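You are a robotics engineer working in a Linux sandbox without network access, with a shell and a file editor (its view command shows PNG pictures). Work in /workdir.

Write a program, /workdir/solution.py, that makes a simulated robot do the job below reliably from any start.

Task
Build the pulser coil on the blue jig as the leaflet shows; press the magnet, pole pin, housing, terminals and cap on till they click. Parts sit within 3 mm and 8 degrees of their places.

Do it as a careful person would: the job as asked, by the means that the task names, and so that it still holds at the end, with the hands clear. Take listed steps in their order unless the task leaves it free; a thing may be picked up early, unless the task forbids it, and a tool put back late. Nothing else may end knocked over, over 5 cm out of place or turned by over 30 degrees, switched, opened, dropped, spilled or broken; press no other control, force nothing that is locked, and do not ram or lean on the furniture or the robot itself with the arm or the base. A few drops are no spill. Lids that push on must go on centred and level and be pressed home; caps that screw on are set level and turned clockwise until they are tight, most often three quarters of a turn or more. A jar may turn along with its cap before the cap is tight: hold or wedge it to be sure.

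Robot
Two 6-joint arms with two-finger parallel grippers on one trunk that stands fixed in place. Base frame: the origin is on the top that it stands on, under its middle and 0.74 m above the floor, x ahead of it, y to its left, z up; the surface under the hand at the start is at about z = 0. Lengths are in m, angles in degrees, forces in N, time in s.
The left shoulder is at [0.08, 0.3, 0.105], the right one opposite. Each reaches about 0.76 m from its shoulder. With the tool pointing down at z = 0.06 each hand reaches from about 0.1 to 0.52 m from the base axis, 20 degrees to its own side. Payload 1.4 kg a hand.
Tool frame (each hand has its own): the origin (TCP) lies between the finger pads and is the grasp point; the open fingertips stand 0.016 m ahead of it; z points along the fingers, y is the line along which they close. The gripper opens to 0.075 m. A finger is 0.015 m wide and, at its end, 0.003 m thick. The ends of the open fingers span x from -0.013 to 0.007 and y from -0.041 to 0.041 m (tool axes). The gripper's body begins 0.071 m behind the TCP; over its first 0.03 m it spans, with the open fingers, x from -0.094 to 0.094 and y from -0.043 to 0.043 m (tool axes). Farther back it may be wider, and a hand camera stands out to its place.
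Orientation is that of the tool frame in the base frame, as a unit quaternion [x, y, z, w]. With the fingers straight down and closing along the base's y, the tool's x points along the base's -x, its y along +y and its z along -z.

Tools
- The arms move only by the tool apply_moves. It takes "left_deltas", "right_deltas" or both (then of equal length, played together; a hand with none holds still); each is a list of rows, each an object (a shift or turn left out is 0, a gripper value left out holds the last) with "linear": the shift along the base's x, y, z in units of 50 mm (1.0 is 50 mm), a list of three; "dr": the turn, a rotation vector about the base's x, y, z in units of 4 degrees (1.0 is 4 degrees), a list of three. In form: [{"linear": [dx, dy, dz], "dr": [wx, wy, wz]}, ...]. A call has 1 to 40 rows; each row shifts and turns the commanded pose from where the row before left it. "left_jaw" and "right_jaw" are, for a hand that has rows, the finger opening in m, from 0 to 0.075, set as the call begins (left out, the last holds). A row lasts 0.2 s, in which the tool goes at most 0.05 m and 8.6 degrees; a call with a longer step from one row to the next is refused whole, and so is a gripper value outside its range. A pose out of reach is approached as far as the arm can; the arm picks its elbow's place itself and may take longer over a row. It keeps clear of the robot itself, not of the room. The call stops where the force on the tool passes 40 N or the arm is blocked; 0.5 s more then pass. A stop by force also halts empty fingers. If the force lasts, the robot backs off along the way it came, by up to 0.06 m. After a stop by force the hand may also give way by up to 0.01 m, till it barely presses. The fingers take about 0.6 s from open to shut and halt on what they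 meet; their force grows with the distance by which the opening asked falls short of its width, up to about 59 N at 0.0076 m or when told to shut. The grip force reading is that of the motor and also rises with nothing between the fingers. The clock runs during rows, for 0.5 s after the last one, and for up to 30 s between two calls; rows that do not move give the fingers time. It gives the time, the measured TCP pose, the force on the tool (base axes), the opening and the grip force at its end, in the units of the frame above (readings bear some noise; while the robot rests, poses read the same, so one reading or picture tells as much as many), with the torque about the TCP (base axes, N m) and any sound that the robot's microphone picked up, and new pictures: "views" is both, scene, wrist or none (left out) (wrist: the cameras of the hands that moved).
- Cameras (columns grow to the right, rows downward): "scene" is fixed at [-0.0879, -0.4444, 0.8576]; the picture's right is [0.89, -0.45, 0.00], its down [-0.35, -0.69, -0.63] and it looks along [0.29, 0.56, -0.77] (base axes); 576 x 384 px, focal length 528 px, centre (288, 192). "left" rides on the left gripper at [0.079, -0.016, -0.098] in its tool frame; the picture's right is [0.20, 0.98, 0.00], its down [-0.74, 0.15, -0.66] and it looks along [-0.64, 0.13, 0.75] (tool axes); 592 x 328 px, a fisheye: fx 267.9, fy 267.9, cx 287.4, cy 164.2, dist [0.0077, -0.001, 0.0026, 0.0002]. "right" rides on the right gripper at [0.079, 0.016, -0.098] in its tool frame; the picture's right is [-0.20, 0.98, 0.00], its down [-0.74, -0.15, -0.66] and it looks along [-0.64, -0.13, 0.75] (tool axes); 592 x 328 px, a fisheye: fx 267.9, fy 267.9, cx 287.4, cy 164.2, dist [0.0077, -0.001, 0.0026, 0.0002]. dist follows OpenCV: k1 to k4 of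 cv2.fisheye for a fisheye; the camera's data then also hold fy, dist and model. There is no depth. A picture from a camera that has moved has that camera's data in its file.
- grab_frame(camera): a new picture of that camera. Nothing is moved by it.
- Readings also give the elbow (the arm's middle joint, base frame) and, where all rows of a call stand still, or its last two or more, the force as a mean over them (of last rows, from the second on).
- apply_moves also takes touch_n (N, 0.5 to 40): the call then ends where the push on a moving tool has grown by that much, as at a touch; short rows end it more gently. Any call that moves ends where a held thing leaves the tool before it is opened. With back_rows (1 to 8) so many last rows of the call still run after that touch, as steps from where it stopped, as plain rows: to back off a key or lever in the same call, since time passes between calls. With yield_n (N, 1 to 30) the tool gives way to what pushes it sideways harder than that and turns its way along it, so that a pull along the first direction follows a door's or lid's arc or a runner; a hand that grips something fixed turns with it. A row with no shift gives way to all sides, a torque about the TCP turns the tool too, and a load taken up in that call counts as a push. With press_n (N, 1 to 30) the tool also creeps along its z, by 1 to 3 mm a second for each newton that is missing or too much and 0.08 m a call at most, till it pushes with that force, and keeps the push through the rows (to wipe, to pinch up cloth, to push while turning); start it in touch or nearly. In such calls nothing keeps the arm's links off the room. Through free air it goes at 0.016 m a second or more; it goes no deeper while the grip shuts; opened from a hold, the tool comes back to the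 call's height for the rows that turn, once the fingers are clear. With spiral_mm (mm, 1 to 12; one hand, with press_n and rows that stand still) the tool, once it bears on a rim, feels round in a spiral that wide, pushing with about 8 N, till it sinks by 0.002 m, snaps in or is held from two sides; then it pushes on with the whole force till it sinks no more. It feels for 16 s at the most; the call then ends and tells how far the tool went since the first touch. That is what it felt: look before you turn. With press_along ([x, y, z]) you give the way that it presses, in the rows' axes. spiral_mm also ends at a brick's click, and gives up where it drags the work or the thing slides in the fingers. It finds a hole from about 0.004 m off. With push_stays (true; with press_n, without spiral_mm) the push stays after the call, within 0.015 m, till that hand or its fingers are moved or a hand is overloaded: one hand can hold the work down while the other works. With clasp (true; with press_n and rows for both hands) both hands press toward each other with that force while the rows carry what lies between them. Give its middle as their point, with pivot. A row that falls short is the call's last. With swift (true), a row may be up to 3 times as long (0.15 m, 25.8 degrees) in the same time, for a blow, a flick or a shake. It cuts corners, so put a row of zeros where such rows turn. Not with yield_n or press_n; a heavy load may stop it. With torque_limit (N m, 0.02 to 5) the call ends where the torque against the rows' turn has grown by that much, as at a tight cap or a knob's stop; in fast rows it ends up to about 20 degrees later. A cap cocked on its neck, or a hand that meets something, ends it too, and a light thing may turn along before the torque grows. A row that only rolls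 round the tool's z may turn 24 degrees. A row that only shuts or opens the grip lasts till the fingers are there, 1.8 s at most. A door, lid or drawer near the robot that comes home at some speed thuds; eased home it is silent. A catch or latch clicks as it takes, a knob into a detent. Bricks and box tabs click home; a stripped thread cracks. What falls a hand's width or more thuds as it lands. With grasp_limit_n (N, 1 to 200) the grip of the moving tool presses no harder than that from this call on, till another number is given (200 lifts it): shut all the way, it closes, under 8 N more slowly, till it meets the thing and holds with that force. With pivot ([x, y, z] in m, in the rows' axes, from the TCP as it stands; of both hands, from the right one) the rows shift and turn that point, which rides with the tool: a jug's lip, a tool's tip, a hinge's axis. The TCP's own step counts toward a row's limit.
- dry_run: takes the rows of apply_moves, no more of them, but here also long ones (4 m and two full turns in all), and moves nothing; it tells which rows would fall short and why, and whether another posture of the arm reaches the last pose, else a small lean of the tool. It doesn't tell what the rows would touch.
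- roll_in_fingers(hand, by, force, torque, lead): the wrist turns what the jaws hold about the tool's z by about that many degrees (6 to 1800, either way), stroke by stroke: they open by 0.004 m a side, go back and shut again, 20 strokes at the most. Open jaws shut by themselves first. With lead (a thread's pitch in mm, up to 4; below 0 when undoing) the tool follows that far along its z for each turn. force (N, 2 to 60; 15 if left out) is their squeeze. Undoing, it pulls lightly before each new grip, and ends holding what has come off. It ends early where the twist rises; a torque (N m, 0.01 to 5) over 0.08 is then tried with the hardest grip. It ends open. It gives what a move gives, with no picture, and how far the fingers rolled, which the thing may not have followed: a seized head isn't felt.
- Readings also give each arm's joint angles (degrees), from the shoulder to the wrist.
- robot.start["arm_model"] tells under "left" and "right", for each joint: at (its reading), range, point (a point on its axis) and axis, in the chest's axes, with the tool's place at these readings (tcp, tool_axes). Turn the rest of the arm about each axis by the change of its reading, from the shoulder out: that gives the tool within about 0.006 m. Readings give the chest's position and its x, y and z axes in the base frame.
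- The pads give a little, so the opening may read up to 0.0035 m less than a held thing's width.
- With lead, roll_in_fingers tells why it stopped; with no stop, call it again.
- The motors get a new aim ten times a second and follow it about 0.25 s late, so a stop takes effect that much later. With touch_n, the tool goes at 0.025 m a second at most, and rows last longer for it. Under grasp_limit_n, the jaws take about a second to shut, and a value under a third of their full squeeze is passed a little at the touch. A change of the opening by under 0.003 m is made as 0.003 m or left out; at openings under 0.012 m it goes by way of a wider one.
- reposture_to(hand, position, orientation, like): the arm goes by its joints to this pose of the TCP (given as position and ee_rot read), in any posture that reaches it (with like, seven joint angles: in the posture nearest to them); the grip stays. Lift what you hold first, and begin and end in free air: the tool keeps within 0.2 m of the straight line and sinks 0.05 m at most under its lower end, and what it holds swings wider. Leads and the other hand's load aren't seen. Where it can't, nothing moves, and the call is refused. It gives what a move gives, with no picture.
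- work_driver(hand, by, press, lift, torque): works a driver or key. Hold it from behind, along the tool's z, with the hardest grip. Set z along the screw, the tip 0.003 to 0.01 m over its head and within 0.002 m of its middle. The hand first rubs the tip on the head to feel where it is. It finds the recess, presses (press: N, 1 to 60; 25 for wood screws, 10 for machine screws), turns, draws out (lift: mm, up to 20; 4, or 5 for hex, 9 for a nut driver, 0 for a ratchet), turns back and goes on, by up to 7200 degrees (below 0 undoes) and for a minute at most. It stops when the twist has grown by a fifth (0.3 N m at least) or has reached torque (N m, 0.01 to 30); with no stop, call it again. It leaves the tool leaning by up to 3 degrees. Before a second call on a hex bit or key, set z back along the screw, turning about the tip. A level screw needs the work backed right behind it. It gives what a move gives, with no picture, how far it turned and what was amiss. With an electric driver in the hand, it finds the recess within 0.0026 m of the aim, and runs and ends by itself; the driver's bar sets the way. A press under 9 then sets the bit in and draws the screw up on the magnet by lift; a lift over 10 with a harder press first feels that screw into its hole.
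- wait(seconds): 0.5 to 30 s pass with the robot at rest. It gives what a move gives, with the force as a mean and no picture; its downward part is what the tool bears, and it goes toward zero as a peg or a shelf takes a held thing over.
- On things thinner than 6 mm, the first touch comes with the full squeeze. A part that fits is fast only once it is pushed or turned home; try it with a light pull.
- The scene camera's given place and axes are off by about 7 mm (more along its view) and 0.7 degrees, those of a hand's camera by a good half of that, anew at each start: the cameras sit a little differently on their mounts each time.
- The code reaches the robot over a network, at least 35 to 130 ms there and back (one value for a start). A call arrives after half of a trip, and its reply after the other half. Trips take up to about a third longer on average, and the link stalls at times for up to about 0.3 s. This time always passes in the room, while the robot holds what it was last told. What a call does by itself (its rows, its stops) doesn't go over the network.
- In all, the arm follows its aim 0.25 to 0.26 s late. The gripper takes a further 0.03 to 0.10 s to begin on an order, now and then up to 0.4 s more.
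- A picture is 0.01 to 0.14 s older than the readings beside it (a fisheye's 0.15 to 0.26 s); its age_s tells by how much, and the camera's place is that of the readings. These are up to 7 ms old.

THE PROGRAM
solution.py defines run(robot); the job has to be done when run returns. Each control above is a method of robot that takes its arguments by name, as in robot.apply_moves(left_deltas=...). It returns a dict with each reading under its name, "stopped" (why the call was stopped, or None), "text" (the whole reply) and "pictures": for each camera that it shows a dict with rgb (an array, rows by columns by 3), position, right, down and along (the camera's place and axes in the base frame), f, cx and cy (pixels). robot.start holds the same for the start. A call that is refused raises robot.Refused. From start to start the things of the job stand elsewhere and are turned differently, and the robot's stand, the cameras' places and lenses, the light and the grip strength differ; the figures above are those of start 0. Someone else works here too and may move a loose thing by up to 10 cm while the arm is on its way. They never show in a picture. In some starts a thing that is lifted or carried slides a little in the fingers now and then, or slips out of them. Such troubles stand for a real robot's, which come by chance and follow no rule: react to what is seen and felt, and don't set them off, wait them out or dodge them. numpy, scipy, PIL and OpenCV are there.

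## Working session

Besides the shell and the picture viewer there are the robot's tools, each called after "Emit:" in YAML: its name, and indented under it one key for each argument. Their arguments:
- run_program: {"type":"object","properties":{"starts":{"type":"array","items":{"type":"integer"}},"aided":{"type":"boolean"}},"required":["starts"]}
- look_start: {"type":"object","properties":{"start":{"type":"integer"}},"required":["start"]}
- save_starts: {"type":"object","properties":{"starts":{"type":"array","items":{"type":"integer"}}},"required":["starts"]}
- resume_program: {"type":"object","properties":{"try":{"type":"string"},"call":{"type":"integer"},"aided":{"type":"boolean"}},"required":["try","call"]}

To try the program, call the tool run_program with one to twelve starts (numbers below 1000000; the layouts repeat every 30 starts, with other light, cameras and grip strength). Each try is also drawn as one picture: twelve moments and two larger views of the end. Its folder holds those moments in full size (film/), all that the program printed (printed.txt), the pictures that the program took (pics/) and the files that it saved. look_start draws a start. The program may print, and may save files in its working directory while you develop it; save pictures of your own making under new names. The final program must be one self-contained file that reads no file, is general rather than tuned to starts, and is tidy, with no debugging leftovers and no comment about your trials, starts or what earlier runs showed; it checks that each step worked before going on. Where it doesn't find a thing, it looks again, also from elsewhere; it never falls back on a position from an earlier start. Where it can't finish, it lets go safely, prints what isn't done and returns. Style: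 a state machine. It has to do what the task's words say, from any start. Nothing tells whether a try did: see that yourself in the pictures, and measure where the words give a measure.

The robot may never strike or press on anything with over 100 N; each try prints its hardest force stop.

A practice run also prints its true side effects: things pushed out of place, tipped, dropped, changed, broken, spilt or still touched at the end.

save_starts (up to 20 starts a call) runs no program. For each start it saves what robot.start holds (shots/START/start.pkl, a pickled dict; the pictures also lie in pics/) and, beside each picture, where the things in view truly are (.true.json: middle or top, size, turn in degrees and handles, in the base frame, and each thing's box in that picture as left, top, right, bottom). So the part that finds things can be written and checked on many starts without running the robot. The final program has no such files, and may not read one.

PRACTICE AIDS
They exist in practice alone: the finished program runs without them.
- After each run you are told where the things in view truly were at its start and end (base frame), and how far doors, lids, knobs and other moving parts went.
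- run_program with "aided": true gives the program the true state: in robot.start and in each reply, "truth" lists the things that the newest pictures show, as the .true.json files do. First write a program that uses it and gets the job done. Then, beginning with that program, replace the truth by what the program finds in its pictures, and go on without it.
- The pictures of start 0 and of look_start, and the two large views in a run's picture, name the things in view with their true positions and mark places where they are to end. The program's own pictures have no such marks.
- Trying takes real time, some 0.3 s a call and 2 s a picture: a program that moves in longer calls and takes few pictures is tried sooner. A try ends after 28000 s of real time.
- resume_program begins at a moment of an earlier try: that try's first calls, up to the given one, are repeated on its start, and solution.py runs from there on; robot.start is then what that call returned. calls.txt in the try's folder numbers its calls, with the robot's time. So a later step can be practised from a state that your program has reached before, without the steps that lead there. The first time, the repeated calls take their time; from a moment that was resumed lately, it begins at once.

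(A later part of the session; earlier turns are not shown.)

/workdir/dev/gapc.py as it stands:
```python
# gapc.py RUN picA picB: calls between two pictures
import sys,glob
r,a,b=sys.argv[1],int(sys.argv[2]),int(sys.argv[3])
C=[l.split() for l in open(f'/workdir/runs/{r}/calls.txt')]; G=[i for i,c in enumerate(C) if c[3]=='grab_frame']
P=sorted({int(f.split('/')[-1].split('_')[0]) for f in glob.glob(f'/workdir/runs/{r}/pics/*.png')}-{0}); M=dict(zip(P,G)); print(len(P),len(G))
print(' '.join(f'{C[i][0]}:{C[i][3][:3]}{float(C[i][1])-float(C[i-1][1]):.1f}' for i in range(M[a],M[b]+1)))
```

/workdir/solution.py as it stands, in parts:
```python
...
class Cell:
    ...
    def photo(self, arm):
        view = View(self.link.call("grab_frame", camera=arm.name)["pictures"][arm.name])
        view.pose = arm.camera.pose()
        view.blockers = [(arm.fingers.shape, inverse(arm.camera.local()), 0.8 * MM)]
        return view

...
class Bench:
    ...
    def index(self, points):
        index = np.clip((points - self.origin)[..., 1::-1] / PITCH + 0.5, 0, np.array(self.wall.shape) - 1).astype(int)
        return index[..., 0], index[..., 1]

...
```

View /workdir/tmp/o.png

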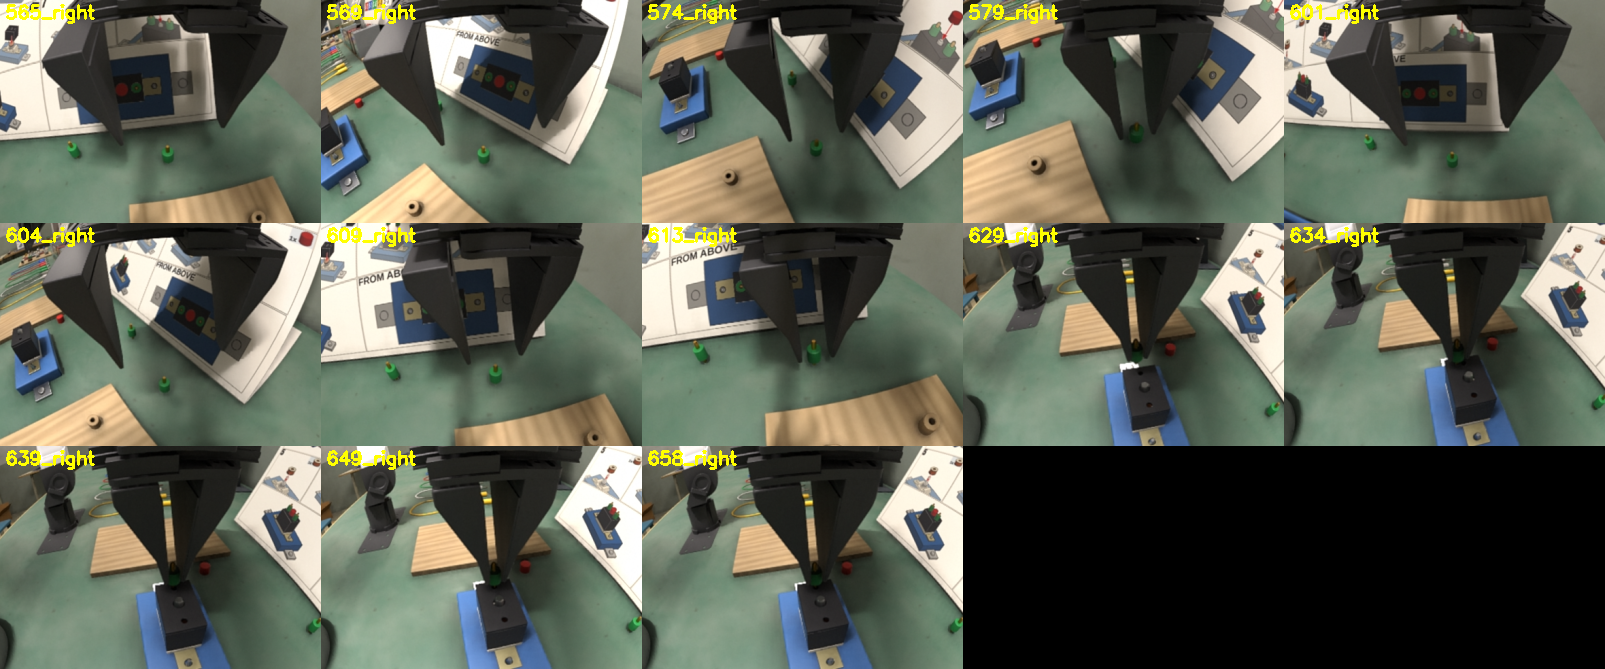

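```bash
cd /workdir && grep -B6 -A2 reposture runs/041_start559115/calls.txt | tr '\n' ';'; echo; cmp solution.py bak/final_041.py && echo same
```

```text
218 400.9 s apply_moves;219 402.3 s apply_moves;220 404.1 s dry_run;221 411.2 s apply_moves;222 412.5 s apply_moves;223 413.9 s apply_moves;224 414.8 s reposture_to;225 415.6 s apply_moves;226 415.9 s dry_run;
same
```

Emit:
run_program:
  starts: [160435,353920,37261,567309,421063,570638,195293,158749,652850,116133]
  aided: false

```text
start 160435: the program ran to its end; ended at 874 s after 563 calls; force stops 0; side effects: none; picture: runs/042_start160435/film.png
truly, at the start (base frame, m): coil bracket middle [0.341, 0.065, 0.006], turned 23.0 degrees; wound bobbin middle [0.25, 0.292, 0.007], turned 82.0 degrees; round magnet middle [0.155, 0.051, 0.005], turned -116.0 degrees; pole pin middle [0.207, -0.06, 0.005], turned 86.0 degrees; coil housing middle [0.319, 0.146, 0.024], turned -144.0 degrees; green terminal middle [0.127, -0.185, 0.013], turned 81.0 degrees; green terminal middle [0.352, -0.115, 0.013], turned -44.0 degrees; red pole cap middle [0.171, 0.087, 0.006], turned -136.0 degrees; yellow plug middle [0.301, 0.332, 0.007], turned -90.0 degrees; yellow plug middle [0.301, 0.388, 0.007], turned -90.0 degrees; white plug middle [0.301, 0.452, 0.007], turned -90.0 degrees; long parts board middle [0.25, 0.18, 0.005], turned -90.0 degrees; short parts board middle [0.24, -0.16, 0.009], turned -90.0 degrees; yellow lead middle [0.185, 0.36, 0.003]; white plug middle [0.301, 0.508, 0.007], turned -90.0 degrees; white lead middle [0.185, 0.48, 0.003]
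truly, at the end (base frame, m): coil bracket middle [0.24, 0.01, 0.022], turned -90.0 degrees; coil housing middle [0.24, 0.01, 0.038], turned -90.0 degrees; green terminal middle [0.24, 0.025, 0.059], turned 140.0 degrees; green terminal middle [0.24, -0.006, 0.059], turned -16.0 degrees; red pole cap middle [0.24, 0.01, 0.06], turned -169.0 degrees; yellow plug middle [0.301, 0.332, 0.007], turned -90.0 degrees; yellow plug middle [0.301, 0.388, 0.007], turned -90.0 degrees; yellow lead middle [0.185, 0.36, 0.003]; white plug middle [0.301, 0.452, 0.007], turned -90.0 degrees; white plug middle [0.301, 0.508, 0.007], turned -90.0 degrees; white lead middle [0.185, 0.48, 0.003]; long parts board middle [0.25, 0.18, 0.005], turned -90.0 degrees; short parts board middle [0.24, -0.16, 0.009], turned -90.0 degrees; green plug middle [0.301, 0.57, 0.006], turned -90.0 degrees; wiring chart middle [0.54, 0.6, 0.18], turned -90.0 degrees; coil leaflet middle [0.515, 0.015, 0.133], turned -89.0 degrees
The coil is built.

start 353920: the program ran to its end; ended at 795 s after 555 calls; force stops 0; side effects: none; picture: runs/042_start353920/film.png
truly, at the start (base frame, m): coil bracket middle [0.152, -0.039, 0.006], turned -129.0 degrees; wound bobbin middle [0.42, 0.022, 0.007], turned -128.0 degrees; round magnet middle [0.43, 0.107, 0.005], turned -124.0 degrees; pole pin middle [0.433, -0.165, 0.013], turned 4.0 degrees; coil housing middle [0.349, -0.119, 0.02], turned 134.0 degrees; green terminal middle [0.287, -0.294, 0.013], turned 34.0 degrees; green terminal middle [0.425, -0.021, 0.013], turned 2.0 degrees; red pole cap middle [0.413, -0.12, 0.006], turned 69.0 degrees; yellow plug middle [0.351, 0.282, 0.007], turned -90.0 degrees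; yellow plug middle [0.351, 0.338, 0.007], turned -90.0 degrees; white plug middle [0.351, 0.402, 0.007], turned -90.0 degrees; short parts board middle [0.277, -0.208, 0.009], turned -90.0 degrees; yellow lead middle [0.235, 0.31, 0.003]; white plug middle [0.351, 0.458, 0.007], turned -90.0 degrees; long parts board middle [0.3, 0.13, 0.005], turned -90.0 degrees; white lead middle [0.235, 0.43, 0.003]
truly, at the end (base frame, m): coil bracket middle [0.29, -0.04, 0.022], turned -90.0 degrees; wound bobbin middle [0.289, -0.039, 0.043], turned -98.0 degrees; pole pin middle [0.29, -0.039, 0.046], turned -40.0 degrees; coil housing middle [0.29, -0.04, 0.038], turned 90.0 degrees; green terminal middle [0.29, -0.024, 0.059], turned 120.0 degrees; green terminal middle [0.29, -0.055, 0.059], turned 16.0 degrees; red pole cap middle [0.29, -0.039, 0.06], turned 82.0 degrees; yellow lead middle [0.235, 0.31, 0.003]; yellow plug middle [0.351, 0.282, 0.007], turned -90.0 degrees; short parts board middle [0.277, -0.208, 0.009], turned -90.0 degrees; long parts board middle [0.3, 0.13, 0.005], turned -90.0 degrees; coil leaflet middle [0.569, -0.04, 0.133], turned -90.0 degrees
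pole pin: the left arm was stopped
The coil is built.

start 37261: the program ran to its end; ended at 828 s after 563 calls; force stops 0; side effects: none; picture: runs/042_start37261/film.png
truly, at the start (base frame, m): coil bracket middle [0.392, -0.068, 0.006], turned 28.0 degrees; wound bobbin middle [0.425, -0.141, 0.007], turned 24.0 degrees; round magnet middle [0.355, -0.006, 0.005], turned -88.0 degrees; pole pin middle [0.085, 0.052, 0.013], turned -124.0 degrees; coil housing middle [0.27, -0.379, 0.023], turned 85.0 degrees; green terminal middle [0.306, -0.008, 0.013], turned -82.0 degrees; green terminal middle [0.219, 0.011, 0.013], turned -177.0 degrees; red pole cap middle [0.348, 0.102, 0.015], turned -72.0 degrees; yellow plug middle [0.351, 0.288, 0.007], turned -90.0 degrees; white plug middle [0.351, 0.352, 0.007], turned -90.0 degrees; yellow plug middle [0.351, 0.232, 0.007], turned -90.0 degrees; short parts board middle [0.318, -0.294, 0.009], turned -76.0 degrees; white plug middle [0.351, 0.408, 0.007], turned -90.0 degrees; yellow lead middle [0.235, 0.26, 0.003]; green plug middle [0.351, 0.47, 0.006], turned -90.0 degrees; white lead middle [0.235, 0.38, 0.003]
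truly, at the end (base frame, m): coil bracket middle [0.29, -0.09, 0.022], turned 90.0 degrees; coil housing middle [0.29, -0.09, 0.038], turned 90.0 degrees; green terminal middle [0.29, -0.075, 0.059], turned -38.0 degrees; green terminal middle [0.289, -0.106, 0.059], turned -149.0 degrees; red pole cap middle [0.29, -0.09, 0.06], turned -131.0 degrees; short parts board middle [0.318, -0.294, 0.009], turned -76.0 degrees; yellow lead middle [0.235, 0.26, 0.003]; long parts board middle [0.317, 0.105, 0.005], turned -77.0 degrees; coil leaflet middle [0.567, -0.069, 0.133], turned -88.0 degrees
pole pin: the right arm was stopped
pole pin: it doesn't click
The coil is built.

start 567309: the program ran to its end; ended at 764 s after 502 calls; force stops 0; side effects: none; picture: runs/042_start567309/film.png
truly, at the start (base frame, m): coil bracket middle [0.448, 0.008, 0.006], turned 125.0 degrees; wound bobbin middle [0.317, 0.279, 0.007], turned 19.0 degrees; round magnet middle [0.29, 0.141, 0.014], turned -168.0 degrees; pole pin middle [0.388, 0.2, 0.022], turned -124.0 degrees; coil housing middle [0.241, -0.02, 0.015], turned 73.0 degrees; green terminal middle [0.313, -0.221, 0.022], turned 3.0 degrees; green terminal middle [0.238, -0.12, 0.013], turned -14.0 degrees; red pole cap middle [0.177, -0.103, 0.006], turned -48.0 degrees; yellow plug middle [0.401, 0.332, 0.007], turned -90.0 degrees; yellow plug middle [0.401, 0.388, 0.007], turned -90.0 degrees; short parts board middle [0.387, -0.174, 0.009], turned -84.0 degrees; yellow lead middle [0.285, 0.36, 0.003]; long parts board middle [0.317, 0.168, 0.005], turned -92.0 degrees; white plug middle [0.401, 0.452, 0.007], turned -90.0 degrees; white plug middle [0.401, 0.508, 0.007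], turned -90.0 degrees; white lead middle [0.285, 0.48, 0.003]
truly, at the end (base frame, m): coil bracket middle [0.34, 0.01, 0.022], turned 90.0 degrees; coil housing middle [0.34, 0.01, 0.038], turned 90.0 degrees; green terminal middle [0.34, 0.025, 0.059], turned 106.0 degrees; green terminal middle [0.34, -0.006, 0.059], turned 31.0 degrees; red pole cap middle [0.34, 0.01, 0.06], turned -19.0 degrees; yellow lead middle [0.285, 0.36, 0.003]; yellow plug middle [0.401, 0.332, 0.007], turned -90.0 degrees; yellow plug middle [0.401, 0.388, 0.007], turned -90.0 degrees; white lead middle [0.285, 0.48, 0.003]; white plug middle [0.401, 0.452, 0.007], turned -90.0 degrees; long parts board middle [0.317, 0.168, 0.005], turned -92.0 degrees; white plug middle [0.401, 0.508, 0.007], turned -90.0 degrees; short parts board middle [0.387, -0.174, 0.009], turned -84.0 degrees; green plug middle [0.401, 0.57, 0.006], turned -90.0 degrees; wiring chart middle [0.64, 0.6, 0.18], turned -90.0 degrees
The coil is built.

start 421063: the program ran to its end; ended at 640 s after 450 calls; force stops 0; side effects: none; picture: runs/042_start421063/film.png
truly, at the start (base frame, m): coil bracket middle [0.129, 0.076, 0.015], turned 38.0 degrees; wound bobbin middle [0.185, 0.047, 0.016], turned -164.0 degrees; round magnet middle [0.454, -0.177, 0.005], turned 151.0 degrees; pole pin middle [0.387, 0.156, 0.013], turned -11.0 degrees; coil housing middle [0.447, -0.017, 0.015], turned -8.0 degrees; green terminal middle [0.22, -0.173, 0.013], turned 106.0 degrees; green terminal middle [0.428, -0.066, 0.013], turned -28.0 degrees; red pole cap middle [0.428, -0.125, 0.006], turned -72.0 degrees; yellow plug middle [0.401, 0.282, 0.007], turned -90.0 degrees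; yellow plug middle [0.401, 0.338, 0.007], turned -90.0 degrees; white plug middle [0.401, 0.402, 0.007], turned -90.0 degrees; short parts board middle [0.34, -0.21, 0.009], turned -90.0 degrees; yellow lead middle [0.285, 0.31, 0.003]; white plug middle [0.401, 0.458, 0.007], turned -90.0 degrees; white lead middle [0.285, 0.43, 0.003]; green plug middle [0.401, 0.52, 0.006], turned -90.0 degrees
truly, at the end (base frame, m): coil bracket middle [0.34, -0.04, 0.022], turned 90.0 degrees; wound bobbin middle [0.34, -0.04, 0.043], turned 167.0 degrees; round magnet middle [0.34, -0.04, 0.028], turned 121.0 degrees; pole pin middle [0.34, -0.04, 0.046], turned -86.0 degrees; coil housing middle [0.34, -0.04, 0.038], turned -90.0 degrees; green terminal middle [0.34, -0.024, 0.059], turned 167.0 degrees; green terminal middle [0.339, -0.055, 0.059], turned -13.0 degrees; red pole cap middle [0.34, -0.04, 0.06], turned -18.0 degrees; yellow lead middle [0.285, 0.31, 0.003]; white plug middle [0.401, 0.402, 0.007], turned -90.0 degrees; short parts board middle [0.34, -0.21, 0.009], turned -90.0 degrees; long parts board middle [0.225, 0.082, 0.005], turned -126.0 degrees; coil leaflet middle [0.606, -0.084, 0.133], turned -90.0 degrees
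The coil is built.

start 570638: the program ran to its end; ended at 663 s after 464 calls; force stops 0; side effects: none; picture: runs/042_start570638/film.png
truly, at the start (base frame, m): coil bracket middle [0.469, -0.04, 0.006], turned -93.0 degrees; wound bobbin middle [0.413, -0.12, 0.007], turned -140.0 degrees; round magnet middle [0.184, 0.082, 0.005], turned -103.0 degrees; pole pin middle [0.489, 0.148, 0.013], turned -140.0 degrees; coil housing middle [0.247, -0.014, 0.015], turned -50.0 degrees; green terminal middle [0.269, -0.072, 0.013], turned 11.0 degrees; green terminal middle [0.243, -0.127, 0.022], turned -57.0 degrees; red pole cap middle [0.185, -0.042, 0.006], turned -27.0 degrees; yellow plug middle [0.401, 0.332, 0.007], turned -90.0 degrees; yellow plug middle [0.401, 0.388, 0.007], turned -90.0 degrees; long parts board middle [0.35, 0.18, 0.005], turned -90.0 degrees; yellow lead middle [0.285, 0.36, 0.003]; white plug middle [0.401, 0.452, 0.007], turned -90.0 degrees; short parts board middle [0.258, -0.19, 0.009], turned -89.0 degrees; white plug middle [0.401, 0.508, 0.007], turned -90.0 degrees; white lead middle [0.285, 0.48, 0.003]
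truly, at the end (base frame, m): coil bracket middle [0.34, 0.01, 0.022], turned -90.0 degrees; pole pin middle [0.34, 0.01, 0.046], turned 94.0 degrees; coil housing middle [0.34, 0.01, 0.038], turned -90.0 degrees; green terminal middle [0.34, -0.006, 0.059], turned 52.0 degrees; green terminal middle [0.34, 0.025, 0.059], turned 2.0 degrees; red pole cap middle [0.34, 0.01, 0.06], turned 1.0 degrees; yellow lead middle [0.285, 0.36, 0.003]; yellow plug middle [0.401, 0.332, 0.007], turned -90.0 degrees; yellow plug middle [0.401, 0.388, 0.007], turned -90.0 degrees; white lead middle [0.285, 0.48, 0.003]; short parts board middle [0.258, -0.19, 0.009], turned -89.0 degrees; long parts board middle [0.35, 0.18, 0.005], turned -90.0 degrees; wiring chart middle [0.64, 0.6, 0.18], turned -90.0 degrees
The coil is built.

start 195293: the program ran to its end; ended at 779 s after 490 calls; force stops 0; side effects: none; picture: runs/042_start195293/film.png
truly, at the start (base frame, m): coil bracket middle [0.446, -0.073, 0.006], turned -30.0 degrees; wound bobbin middle [0.421, -0.155, 0.007], turned 1.0 degrees; round magnet middle [0.189, -0.045, 0.005], turned -144.0 degrees; pole pin middle [0.208, -0.113, 0.013], turned 142.0 degrees; coil housing middle [0.46, -0.224, 0.015], turned -159.0 degrees; green terminal middle [0.193, -0.197, 0.013], turned -96.0 degrees; green terminal middle [0.261, -0.017, 0.013], turned 10.0 degrees; red pole cap middle [0.486, 0.099, 0.006], turned -101.0 degrees; yellow plug middle [0.401, 0.288, 0.007], turned -90.0 degrees; white plug middle [0.401, 0.352, 0.007], turned -90.0 degrees; yellow plug middle [0.401, 0.232, 0.007], turned -90.0 degrees; short parts board middle [0.34, -0.26, 0.009], turned -90.0 degrees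; white plug middle [0.401, 0.408, 0.007], turned -90.0 degrees; yellow lead middle [0.285, 0.26, 0.003]; white lead middle [0.285, 0.38, 0.003]; green plug middle [0.401, 0.47, 0.006], turned -90.0 degrees
truly, at the end (base frame, m): coil bracket middle [0.34, -0.09, 0.022], turned -90.0 degrees; coil housing middle [0.34, -0.09, 0.038], turned -90.0 degrees; green terminal middle [0.34, -0.075, 0.059], turned -40.0 degrees; green terminal middle [0.34, -0.106, 0.059], turned 37.0 degrees; red pole cap middle [0.34, -0.09, 0.06], turned -161.0 degrees; yellow lead middle [0.285, 0.26, 0.003]; short parts board middle [0.34, -0.26, 0.009], turned -90.0 degrees; yellow plug middle [0.401, 0.232, 0.007], turned -90.0 degrees; long parts board middle [0.35, 0.08, 0.005], turned -90.0 degrees; wiring chart middle [0.64, 0.5, 0.18], turned -90.0 degrees; coil leaflet middle [0.618, -0.105, 0.133], turned -92.0 degrees
The coil is built.

start 158749: the program ran to its end; ended at 775 s after 536 calls; force stops 0; side effects: none; picture: runs/042_start158749/film.png
truly, at the start (base frame, m): coil bracket middle [0.275, 0.156, 0.015], turned -82.0 degrees; wound bobbin middle [0.151, -0.083, 0.007], turned -66.0 degrees; round magnet middle [0.427, -0.014, 0.005], turned -26.0 degrees; pole pin middle [0.271, -0.045, 0.013], turned -53.0 degrees; coil housing middle [0.416, -0.075, 0.015], turned -121.0 degrees; green terminal middle [0.348, 0.007, 0.013], turned 40.0 degrees; green terminal middle [0.27, -0.112, 0.013], turned 7.0 degrees; red pole cap middle [0.34, -0.027, 0.013], turned 13.0 degrees; yellow plug middle [0.401, 0.288, 0.007], turned -90.0 degrees; white plug middle [0.401, 0.352, 0.007], turned -90.0 degrees; yellow plug middle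 [0.401, 0.232, 0.007], turned -90.0 degrees; short parts board middle [0.34, -0.26, 0.009], turned -90.0 degrees; white plug middle [0.401, 0.408, 0.007], turned -90.0 degrees; yellow lead middle [0.285, 0.26, 0.003]; white lead middle [0.285, 0.38, 0.003]; green plug middle [0.401, 0.47, 0.006], turned -90.0 degrees
truly, at the end (base frame, m): coil bracket middle [0.34, -0.09, 0.022], turned -90.0 degrees; pole pin middle [0.34, -0.09, 0.046], turned -69.0 degrees; coil housing middle [0.34, -0.09, 0.038], turned -90.0 degrees; green terminal middle [0.34, -0.074, 0.059], turned 86.0 degrees; green terminal middle [0.34, -0.105, 0.059], turned 27.0 degrees; red pole cap middle [0.34, -0.09, 0.06], turned -158.0 degrees; white lead middle [0.285, 0.38, 0.003]; yellow lead middle [0.285, 0.26, 0.003]; white plug middle [0.401, 0.352, 0.007], turned -90.0 degrees; yellow plug middle [0.401, 0.288, 0.007], turned -90.0 degrees; short parts board middle [0.34, -0.26, 0.009], turned -90.0 degrees; white plug middle [0.401, 0.408, 0.007], turned -90.0 degrees; green plug middle [0.401, 0.47, 0.006], turned -90.0 degrees; long parts board middle [0.364, 0.12, 0.005], turned -97.0 degrees; wiring chart middle [0.64, 0.5, 0.18], turned -90.0 degrees; coil leaflet middle [0.603, -0.057, 0.133], turned -92.0 degrees
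The coil is built.

start 652850: the program ran to its end; ended at 733 s after 493 calls; force stops 0; side effects: none; picture: runs/042_start652850/film.png
truly, at the start (base frame, m): coil bracket middle [0.263, 0.206, 0.012], turned -19.0 degrees; wound bobbin middle [0.385, -0.097, 0.007], turned -157.0 degrees; round magnet middle [0.415, 0.02, 0.005], turned -86.0 degrees; pole pin middle [0.18, 0.049, 0.013], turned 39.0 degrees; coil housing middle [0.452, -0.244, 0.015], turned -12.0 degrees; green terminal middle [0.288, 0.044, 0.005], turned -90.0 degrees; green terminal middle [0.203, -0.225, 0.022], turned -91.0 degrees; red pole cap middle [0.473, -0.005, 0.006], turned -160.0 degrees; yellow plug middle [0.401, 0.332, 0.007], turned -90.0 degrees; long parts board middle [0.379, 0.216, 0.005], turned -79.0 degrees; yellow plug middle [0.401, 0.388, 0.007], turned -90.0 degrees; yellow lead middle [0.285, 0.36, 0.003]; white plug middle [0.401, 0.452, 0.007], turned -90.0 degrees; short parts board middle [0.251, -0.167, 0.009], turned -92.0 degrees; white plug middle [0.401, 0.508, 0.007], turned -90.0 degrees; white lead middle [0.285, 0.48, 0.003]
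truly, at the end (base frame, m): coil bracket middle [0.34, 0.01, 0.022], turned -90.0 degrees; pole pin middle [0.34, 0.01, 0.046], turned 55.0 degrees; coil housing middle [0.34, 0.01, 0.038], turned -90.0 degrees; green terminal middle [0.34, -0.005, 0.059], turned -122.0 degrees; green terminal middle [0.34, 0.026, 0.059], turned 15.0 degrees; red pole cap middle [0.34, 0.01, 0.06], turned -115.0 degrees; yellow lead middle [0.285, 0.36, 0.003]; yellow plug middle [0.401, 0.332, 0.007], turned -90.0 degrees; white plug middle [0.401, 0.452, 0.007], turned -90.0 degrees; long parts board middle [0.379, 0.216, 0.005], turned -79.0 degrees; short parts board middle [0.251, -0.167, 0.009], turned -92.0 degrees
The coil is built.

start 116133: the program ran to its end; ended at 770 s after 511 calls; force stops 0; side effects: none; picture: runs/042_start116133/film.png
truly, at the start (base frame, m): coil bracket middle [0.449, -0.041, 0.006], turned 49.0 degrees; wound bobbin middle [0.227, 0.083, 0.007], turned -135.0 degrees; round magnet middle [0.407, 0.037, 0.005], turned -105.0 degrees; pole pin middle [0.425, 0.141, 0.022], turned -135.0 degrees; coil housing middle [0.289, -0.226, 0.024], turned 79.0 degrees; green terminal middle [0.323, 0.151, 0.022], turned 40.0 degrees; green terminal middle [0.479, -0.107, 0.013], turned -71.0 degrees; red pole cap middle [0.197, -0.002, 0.006], turned 22.0 degrees; yellow plug middle [0.401, 0.332, 0.007], turned -90.0 degrees; yellow plug middle [0.401, 0.388, 0.007], turned -90.0 degrees; long parts board middle [0.358, 0.205, 0.005], turned -91.0 degrees; short parts board middle [0.364, -0.199, 0.009], turned -95.0 degrees; yellow lead middle [0.285, 0.36, 0.003]; white plug middle [0.401, 0.452, 0.007], turned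 -90.0 degrees; white plug middle [0.401, 0.508, 0.007], turned -90.0 degrees; white lead middle [0.285, 0.48, 0.003]
truly, at the end (base frame, m): coil bracket middle [0.34, 0.01, 0.022], turned 90.0 degrees; coil housing middle [0.34, 0.01, 0.038], turned 90.0 degrees; green terminal middle [0.34, 0.025, 0.059], turned -18.0 degrees; green terminal middle [0.34, -0.006, 0.059], turned -55.0 degrees; red pole cap middle [0.34, 0.01, 0.06], turned -1.0 degrees; yellow lead middle [0.285, 0.36, 0.003]; yellow plug middle [0.401, 0.332, 0.007], turned -90.0 degrees; long parts board middle [0.358, 0.205, 0.005], turned -91.0 degrees; short parts board middle [0.364, -0.199, 0.009], turned -95.0 degrees
The coil is built.
```

```bash
cd /workdir; cat > tmp/bob.py <<'E'
import sys,glob,cv2,numpy as np
T=[]
def pics(d): return sorted(glob.glob(d+'/pics/*.png'),key=lambda f:int(f.split('/')[-1].split('_')[0]))
for d in sorted(glob.glob('/workdir/runs/04[12]_start*')):
    best=[]
    for f in pics(d):
        im=cv2.imread(f); b,g,r=[im[...,i].astype(float)+1 for i in range(3)]
        blue=np.float32((b>1.5*r)&(b>1.15*g)&(b>60)); cop=np.float32((r>1.35*g)&(r<2.6*g)&(g>1.35*b)&(r>35))
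        k=lambda m,s:cv2.blur(m,(s,s)); B=k(blue,25); s=k(cop,21)*np.minimum(np.roll(B,32,1),np.roll(B,-32,1)); s[190:]=0
        y,x=np.unravel_index(s.argmax(),s.shape); best.append((s.max(),f,x,y))
    _,f,x,y=max(best); im=cv2.getRectSubPix(cv2.imread(f),(110,110),(float(x),float(y)))
    im=np.ascontiguousarray(cv2.resize(im,None,fx=1.8,fy=1.8,interpolation=cv2.INTER_CUBIC)[::-1,::-1]); cv2.putText(im,d.split('start')[-1],(3,14),0,.5,(0,255,255)); T.append(im)
T.append(T[0]*0)
cv2.imwrite('/workdir/tmp/o2.png',np.vstack([np.hstack(T[i:i+7]) for i in range(0,21,7)]))
R=[]
for r in ('041_start559115','042_start353920','042_start37261'):
    d='/workdir/runs/'+r; C=[l.split() for l in open(d+'/calls.txt')]; G=[i for i,c in enumerate(C) if c[3]=='grab_frame']; P=[f for f in pics(d) if not f.split('/')[-1].startswith('000')]
    i=[c[3] for c in C].index('reposture_to'); print(r,' '.join(f'{C[j][3][:3]}{float(C[j][1])-float(C[j-1][1]):.1f}' for j in range(i-9,i+9)))
    k=sum(g<i for g in G); R.append(np.hstack([cv2.resize(cv2.imread(f)[::-1,::-1][:,60:532],None,fx=.7,fy=.7,interpolation=cv2.INTER_AREA) for f in P[k-2:k+2]]))
cv2.imwrite('/workdir/tmp/o.png',np.vstack(R))
E
python3 tmp/bob.py; cmp solution.py bak/final_041.py && echo same
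```

```text
041_start559115 app2.2 app2.2 app7.4 app1.2 app1.4 dry1.8 app7.1 app1.3 app1.4 rep0.9 app0.8 dry0.3 app3.2 gra0.1 dry0.4 app2.2 gra0.1 dry0.4
042_start353920 app6.0 dry0.4 dry0.4 dry0.4 dry0.3 dry0.3 dry0.3 dry0.5 app5.5 rep0.8 app0.8 dry0.2 app5.4 dry0.3 dry0.3 dry0.5 dry0.4 dry0.5
042_start37261 app1.2 app1.0 app1.4 app1.5 app1.4 app1.2 gra0.0 dry0.7 app3.1 rep0.8 app0.8 dry0.1 dry0.2 dry0.2 dry0.1 dry0.2 dry0.2 dry0.1
same
```

View /workdir/tmp/o2.png

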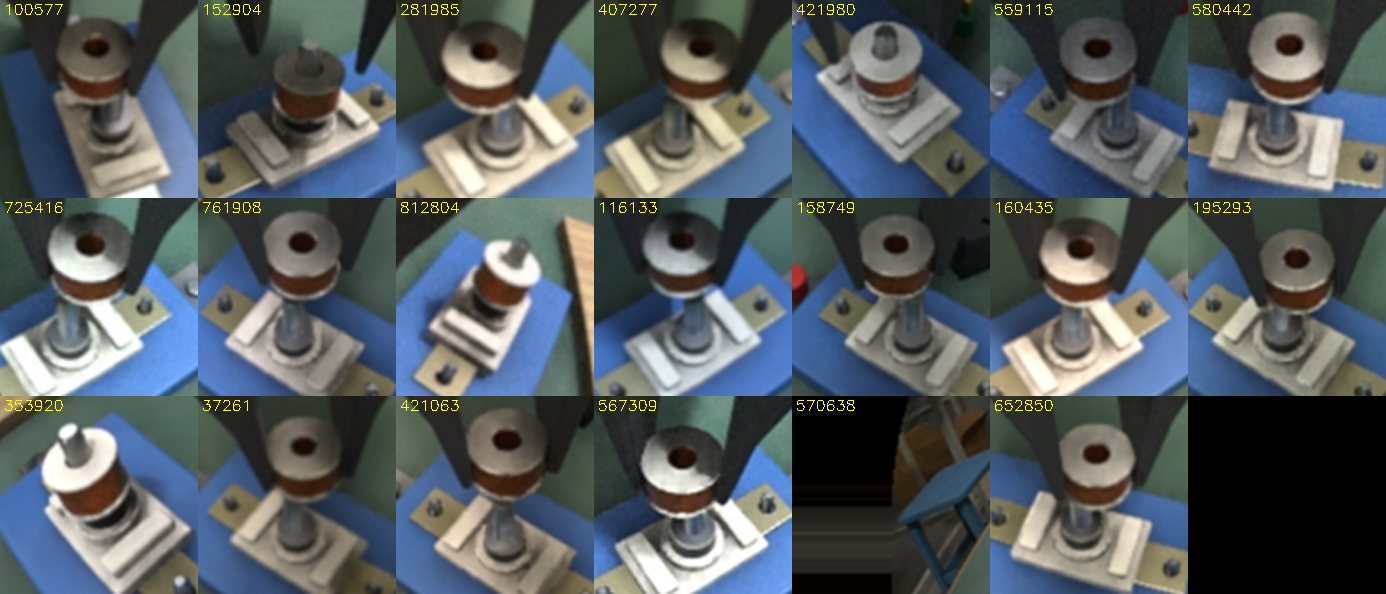

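View /workdir/tmp/o.png

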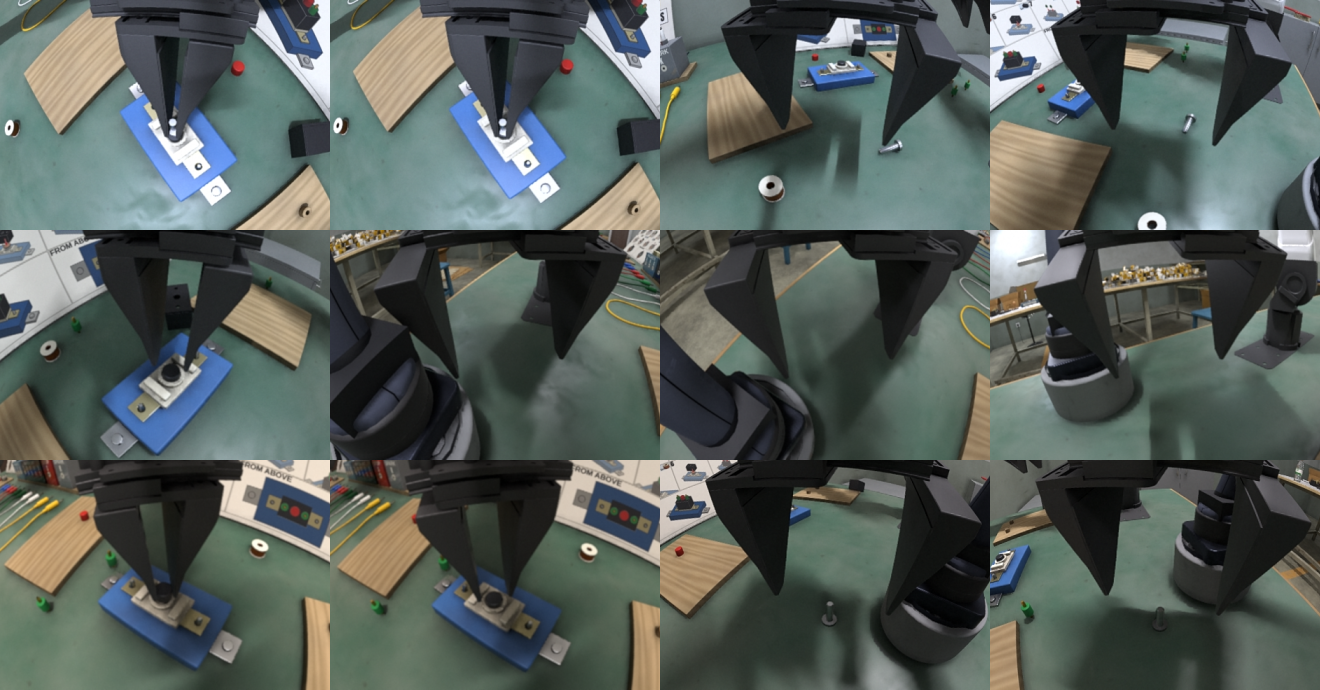

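```bash
cd /workdir; grep -B1 reposture runs/042_start353920/calls.txt runs/042_start37261/calls.txt; cat > solution.py <<'E'
def run(robot):
    print(robot.start["stopped"])
    print(robot.start["text"][:1100])
E
```

```text
runs/042_start353920/calls.txt-197 299.8 s apply_moves
runs/042_start353920/calls.txt:198 300.6 s reposture_to
--
runs/042_start37261/calls.txt-156 239.0 s apply_moves
runs/042_start37261/calls.txt:157 239.8 s reposture_to
```

Emit:
resume_program:
  try: "042_start353920"
  call: 197

```text
start 353920: the program ran to its end; ended at 300 s after 0 calls; force stops 0; side effects: none; picture: runs/043_start353920/film.png
truly, at the start (base frame, m): coil bracket middle [0.152, -0.039, 0.006], turned -129.0 degrees; wound bobbin middle [0.42, 0.022, 0.007], turned -128.0 degrees; round magnet middle [0.43, 0.107, 0.005], turned -124.0 degrees; pole pin middle [0.433, -0.165, 0.013], turned 4.0 degrees; coil housing middle [0.349, -0.119, 0.02], turned 134.0 degrees; green terminal middle [0.287, -0.294, 0.013], turned 34.0 degrees; green terminal middle [0.425, -0.021, 0.013], turned 2.0 degrees; red pole cap middle [0.413, -0.12, 0.006], turned 69.0 degrees; yellow plug middle [0.351, 0.282, 0.007], turned -90.0 degrees; yellow plug middle [0.351, 0.338, 0.007], turned -90.0 degrees; white plug middle [0.351, 0.402, 0.007], turned -90.0 degrees; short parts board middle [0.277, -0.208, 0.009], turned -90.0 degrees; yellow lead middle [0.235, 0.31, 0.003]; white plug middle [0.351, 0.458, 0.007], turned -90.0 degrees; long parts board middle [0.3, 0.13, 0.005], turned -90.0 degrees; white lead middle [0.235, 0.43, 0.003]
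truly, at the end (base frame, m): coil bracket middle [0.29, -0.04, 0.022], turned -90.0 degrees; wound bobbin middle [0.42, 0.022, 0.007], turned -128.0 degrees; round magnet middle [0.29, -0.04, 0.028], turned -95.0 degrees; pole pin middle [0.433, -0.165, 0.013], turned 4.0 degrees; coil housing middle [0.349, -0.119, 0.02], turned 134.0 degrees; green terminal middle [0.287, -0.294, 0.013], turned 34.0 degrees; green terminal middle [0.425, -0.021, 0.013], turned 2.0 degrees; red pole cap middle [0.413, -0.12, 0.006], turned 69.0 degrees; short parts board middle [0.277, -0.208, 0.009], turned -90.0 degrees; long parts board middle [0.3, 0.13, 0.005], turned -90.0 degrees; yellow lead middle [0.235, 0.31, 0.003]; yellow plug middle [0.351, 0.282, 0.007], turned -90.0 degrees; yellow plug middle [0.351, 0.338, 0.007], turned -90.0 degrees; white lead middle [0.235, 0.43, 0.003]; coil leaflet middle [0.569, -0.04, 0.133], turned -90.0 degrees; white plug middle [0.351, 0.402, 0.007], turned -90.0 degrees
stopped in row 25 (left hand): the arm was blocked (arm near the robot's body); the commanded pose is now the measured one
clock: 299.8
left_position: [0.0523, 0.0771, 0.0678]
left_ee_rot: [0.32, 0.944, -0.034, 0.074]
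left_ft_force: [0.5, 0.9, 0.6]
left_wrist_torque: [0.01, 0.03, -0.01]
left_gripper_width: 0.0749
left_gripper_force: 0.1
left_joint angles: [88.2, -9.7, 0.0, 125.5, 57.5, 96.6, 50.4]
left_elbow: [0.059, 0.3251, 0.3651]
right_position: [0.299, -0.3431, 0.1389]
right_ee_rot: [0.078, 0.997, -0.001, 0.024]
right_ft_force: [0.4, -0.5, 0.2]
right_wrist_torque: [-0.02, 0.03, 0.01]
right_gripper_width: 0.0749
right_gripper_force: 0.0
right_joint angles: [-10.2, 0.7, 0.0, 100.3, 76.2, 89.8, -1.1]
right_elbow: [0.083, -0.304, 0.369]
left joints allow a turn about the tool's z of: [20.0, -60.0]
chest position: [0.0, 0.0, 0.1049]
chest axes: [[1.0, 0.0, 0.0], [0.0, 1.0, 0.0], [0.0, 0.0, 1.0]]
stops so far: 1
stopped in row 25 (left hand): the arm was blocked (arm near the robot's body); the commanded pose is now the measured one
```

Emit:
resume_program:
  try: "042_start37261"
  call: 156

```text
start 37261: the program ran to its end; ended at 239 s after 0 calls; force stops 0; side effects: none; picture: runs/044_start37261/film.png
truly, at the start (base frame, m): coil bracket middle [0.392, -0.068, 0.006], turned 28.0 degrees; wound bobbin middle [0.425, -0.141, 0.007], turned 24.0 degrees; round magnet middle [0.355, -0.006, 0.005], turned -88.0 degrees; pole pin middle [0.085, 0.052, 0.013], turned -124.0 degrees; coil housing middle [0.27, -0.379, 0.023], turned 85.0 degrees; green terminal middle [0.306, -0.008, 0.013], turned -82.0 degrees; green terminal middle [0.219, 0.011, 0.013], turned -177.0 degrees; red pole cap middle [0.348, 0.102, 0.015], turned -72.0 degrees; yellow plug middle [0.351, 0.288, 0.007], turned -90.0 degrees; white plug middle [0.351, 0.352, 0.007], turned -90.0 degrees; yellow plug middle [0.351, 0.232, 0.007], turned -90.0 degrees; short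 parts board middle [0.318, -0.294, 0.009], turned -76.0 degrees; white plug middle [0.351, 0.408, 0.007], turned -90.0 degrees; yellow lead middle [0.235, 0.26, 0.003]; green plug middle [0.351, 0.47, 0.006], turned -90.0 degrees; white lead middle [0.235, 0.38, 0.003]
truly, at the end (base frame, m): coil bracket middle [0.29, -0.09, 0.022], turned 90.0 degrees; wound bobbin middle [0.425, -0.141, 0.007], turned 24.0 degrees; round magnet middle [0.29, -0.09, 0.028], turned -88.0 degrees; pole pin middle [0.085, 0.052, 0.013], turned -124.0 degrees; coil housing middle [0.27, -0.379, 0.023], turned 85.0 degrees; green terminal middle [0.306, -0.008, 0.013], turned -82.0 degrees; green terminal middle [0.219, 0.011, 0.013], turned -177.0 degrees; red pole cap middle [0.348, 0.102, 0.015], turned -72.0 degrees; white plug middle [0.351, 0.352, 0.007], turned -90.0 degrees; white lead middle [0.235, 0.38, 0.003]; yellow plug middle [0.351, 0.288, 0.007], turned -90.0 degrees; white plug middle [0.351, 0.408, 0.007], turned -90.0 degrees; yellow lead middle [0.235, 0.26, 0.003]; yellow plug middle [0.351, 0.232, 0.007], turned -90.0 degrees; green plug middle [0.351, 0.47, 0.006], turned -90.0 degrees; long parts board middle [0.317, 0.105, 0.005], turned -77.0 degrees
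stopped in row 13 (right hand): the arm was blocked (arm near the robot's body); the commanded pose is now the measured one
clock: 239.0
left_position: [0.283, 0.3439, 0.1406]
left_ee_rot: [-0.131, 0.991, -0.008, -0.005]
left_ft_force: [0.0, 1.3, -0.1]
left_wrist_torque: [0.01, 0.02, -0.01]
left_gripper_width: 0.0749
left_gripper_force: 0.1
left_joint angles: [-12.3, 0.4, 0.0, 100.8, 79.5, 89.2, 2.8]
left_elbow: [0.0809, 0.3048, 0.3689]
right_position: [0.0839, 0.0446, 0.0741]
right_ee_rot: [0.802, -0.59, -0.074, -0.055]
right_ft_force: [-0.1, 0.4, -0.3]
right_wrist_torque: [0.01, 0.02, 0.01]
right_gripper_width: 0.0749
right_gripper_force: 0.1
right_joint angles: [86.8, 16.6, 0.0, 96.2, 57.2, 86.4, -20.2]
right_elbow: [0.0651, -0.205, 0.358]
right joints allow a turn about the tool's z of: [80.0, -30.0]
chest position: [0.0002, 0.0001, 0.1051]
chest axes: [[1.0, 0.0, 0.0], [0.0, 1.0, 0.0], [0.0, 0.0, 1.0]]
stops so far: 1
stopped in row 13 (right hand): the arm was blocked (arm near the robot's body); the commanded pose is now the measured one
```

```bash
cd /workdir && cp bak/final_041.py solution.py && cmp solution.py runs/042_start116133/solution.py && python3 -c "import solution; print(solution.run)" && rm -rf __pycache__; wc -l solution.py; grep -n -i "start [0-9]\|layout\|trial\|debug\|todo\|earlier run" solution.py
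```

```text
<function run at 0x7fb817b58ea0>
2184 solution.py
```

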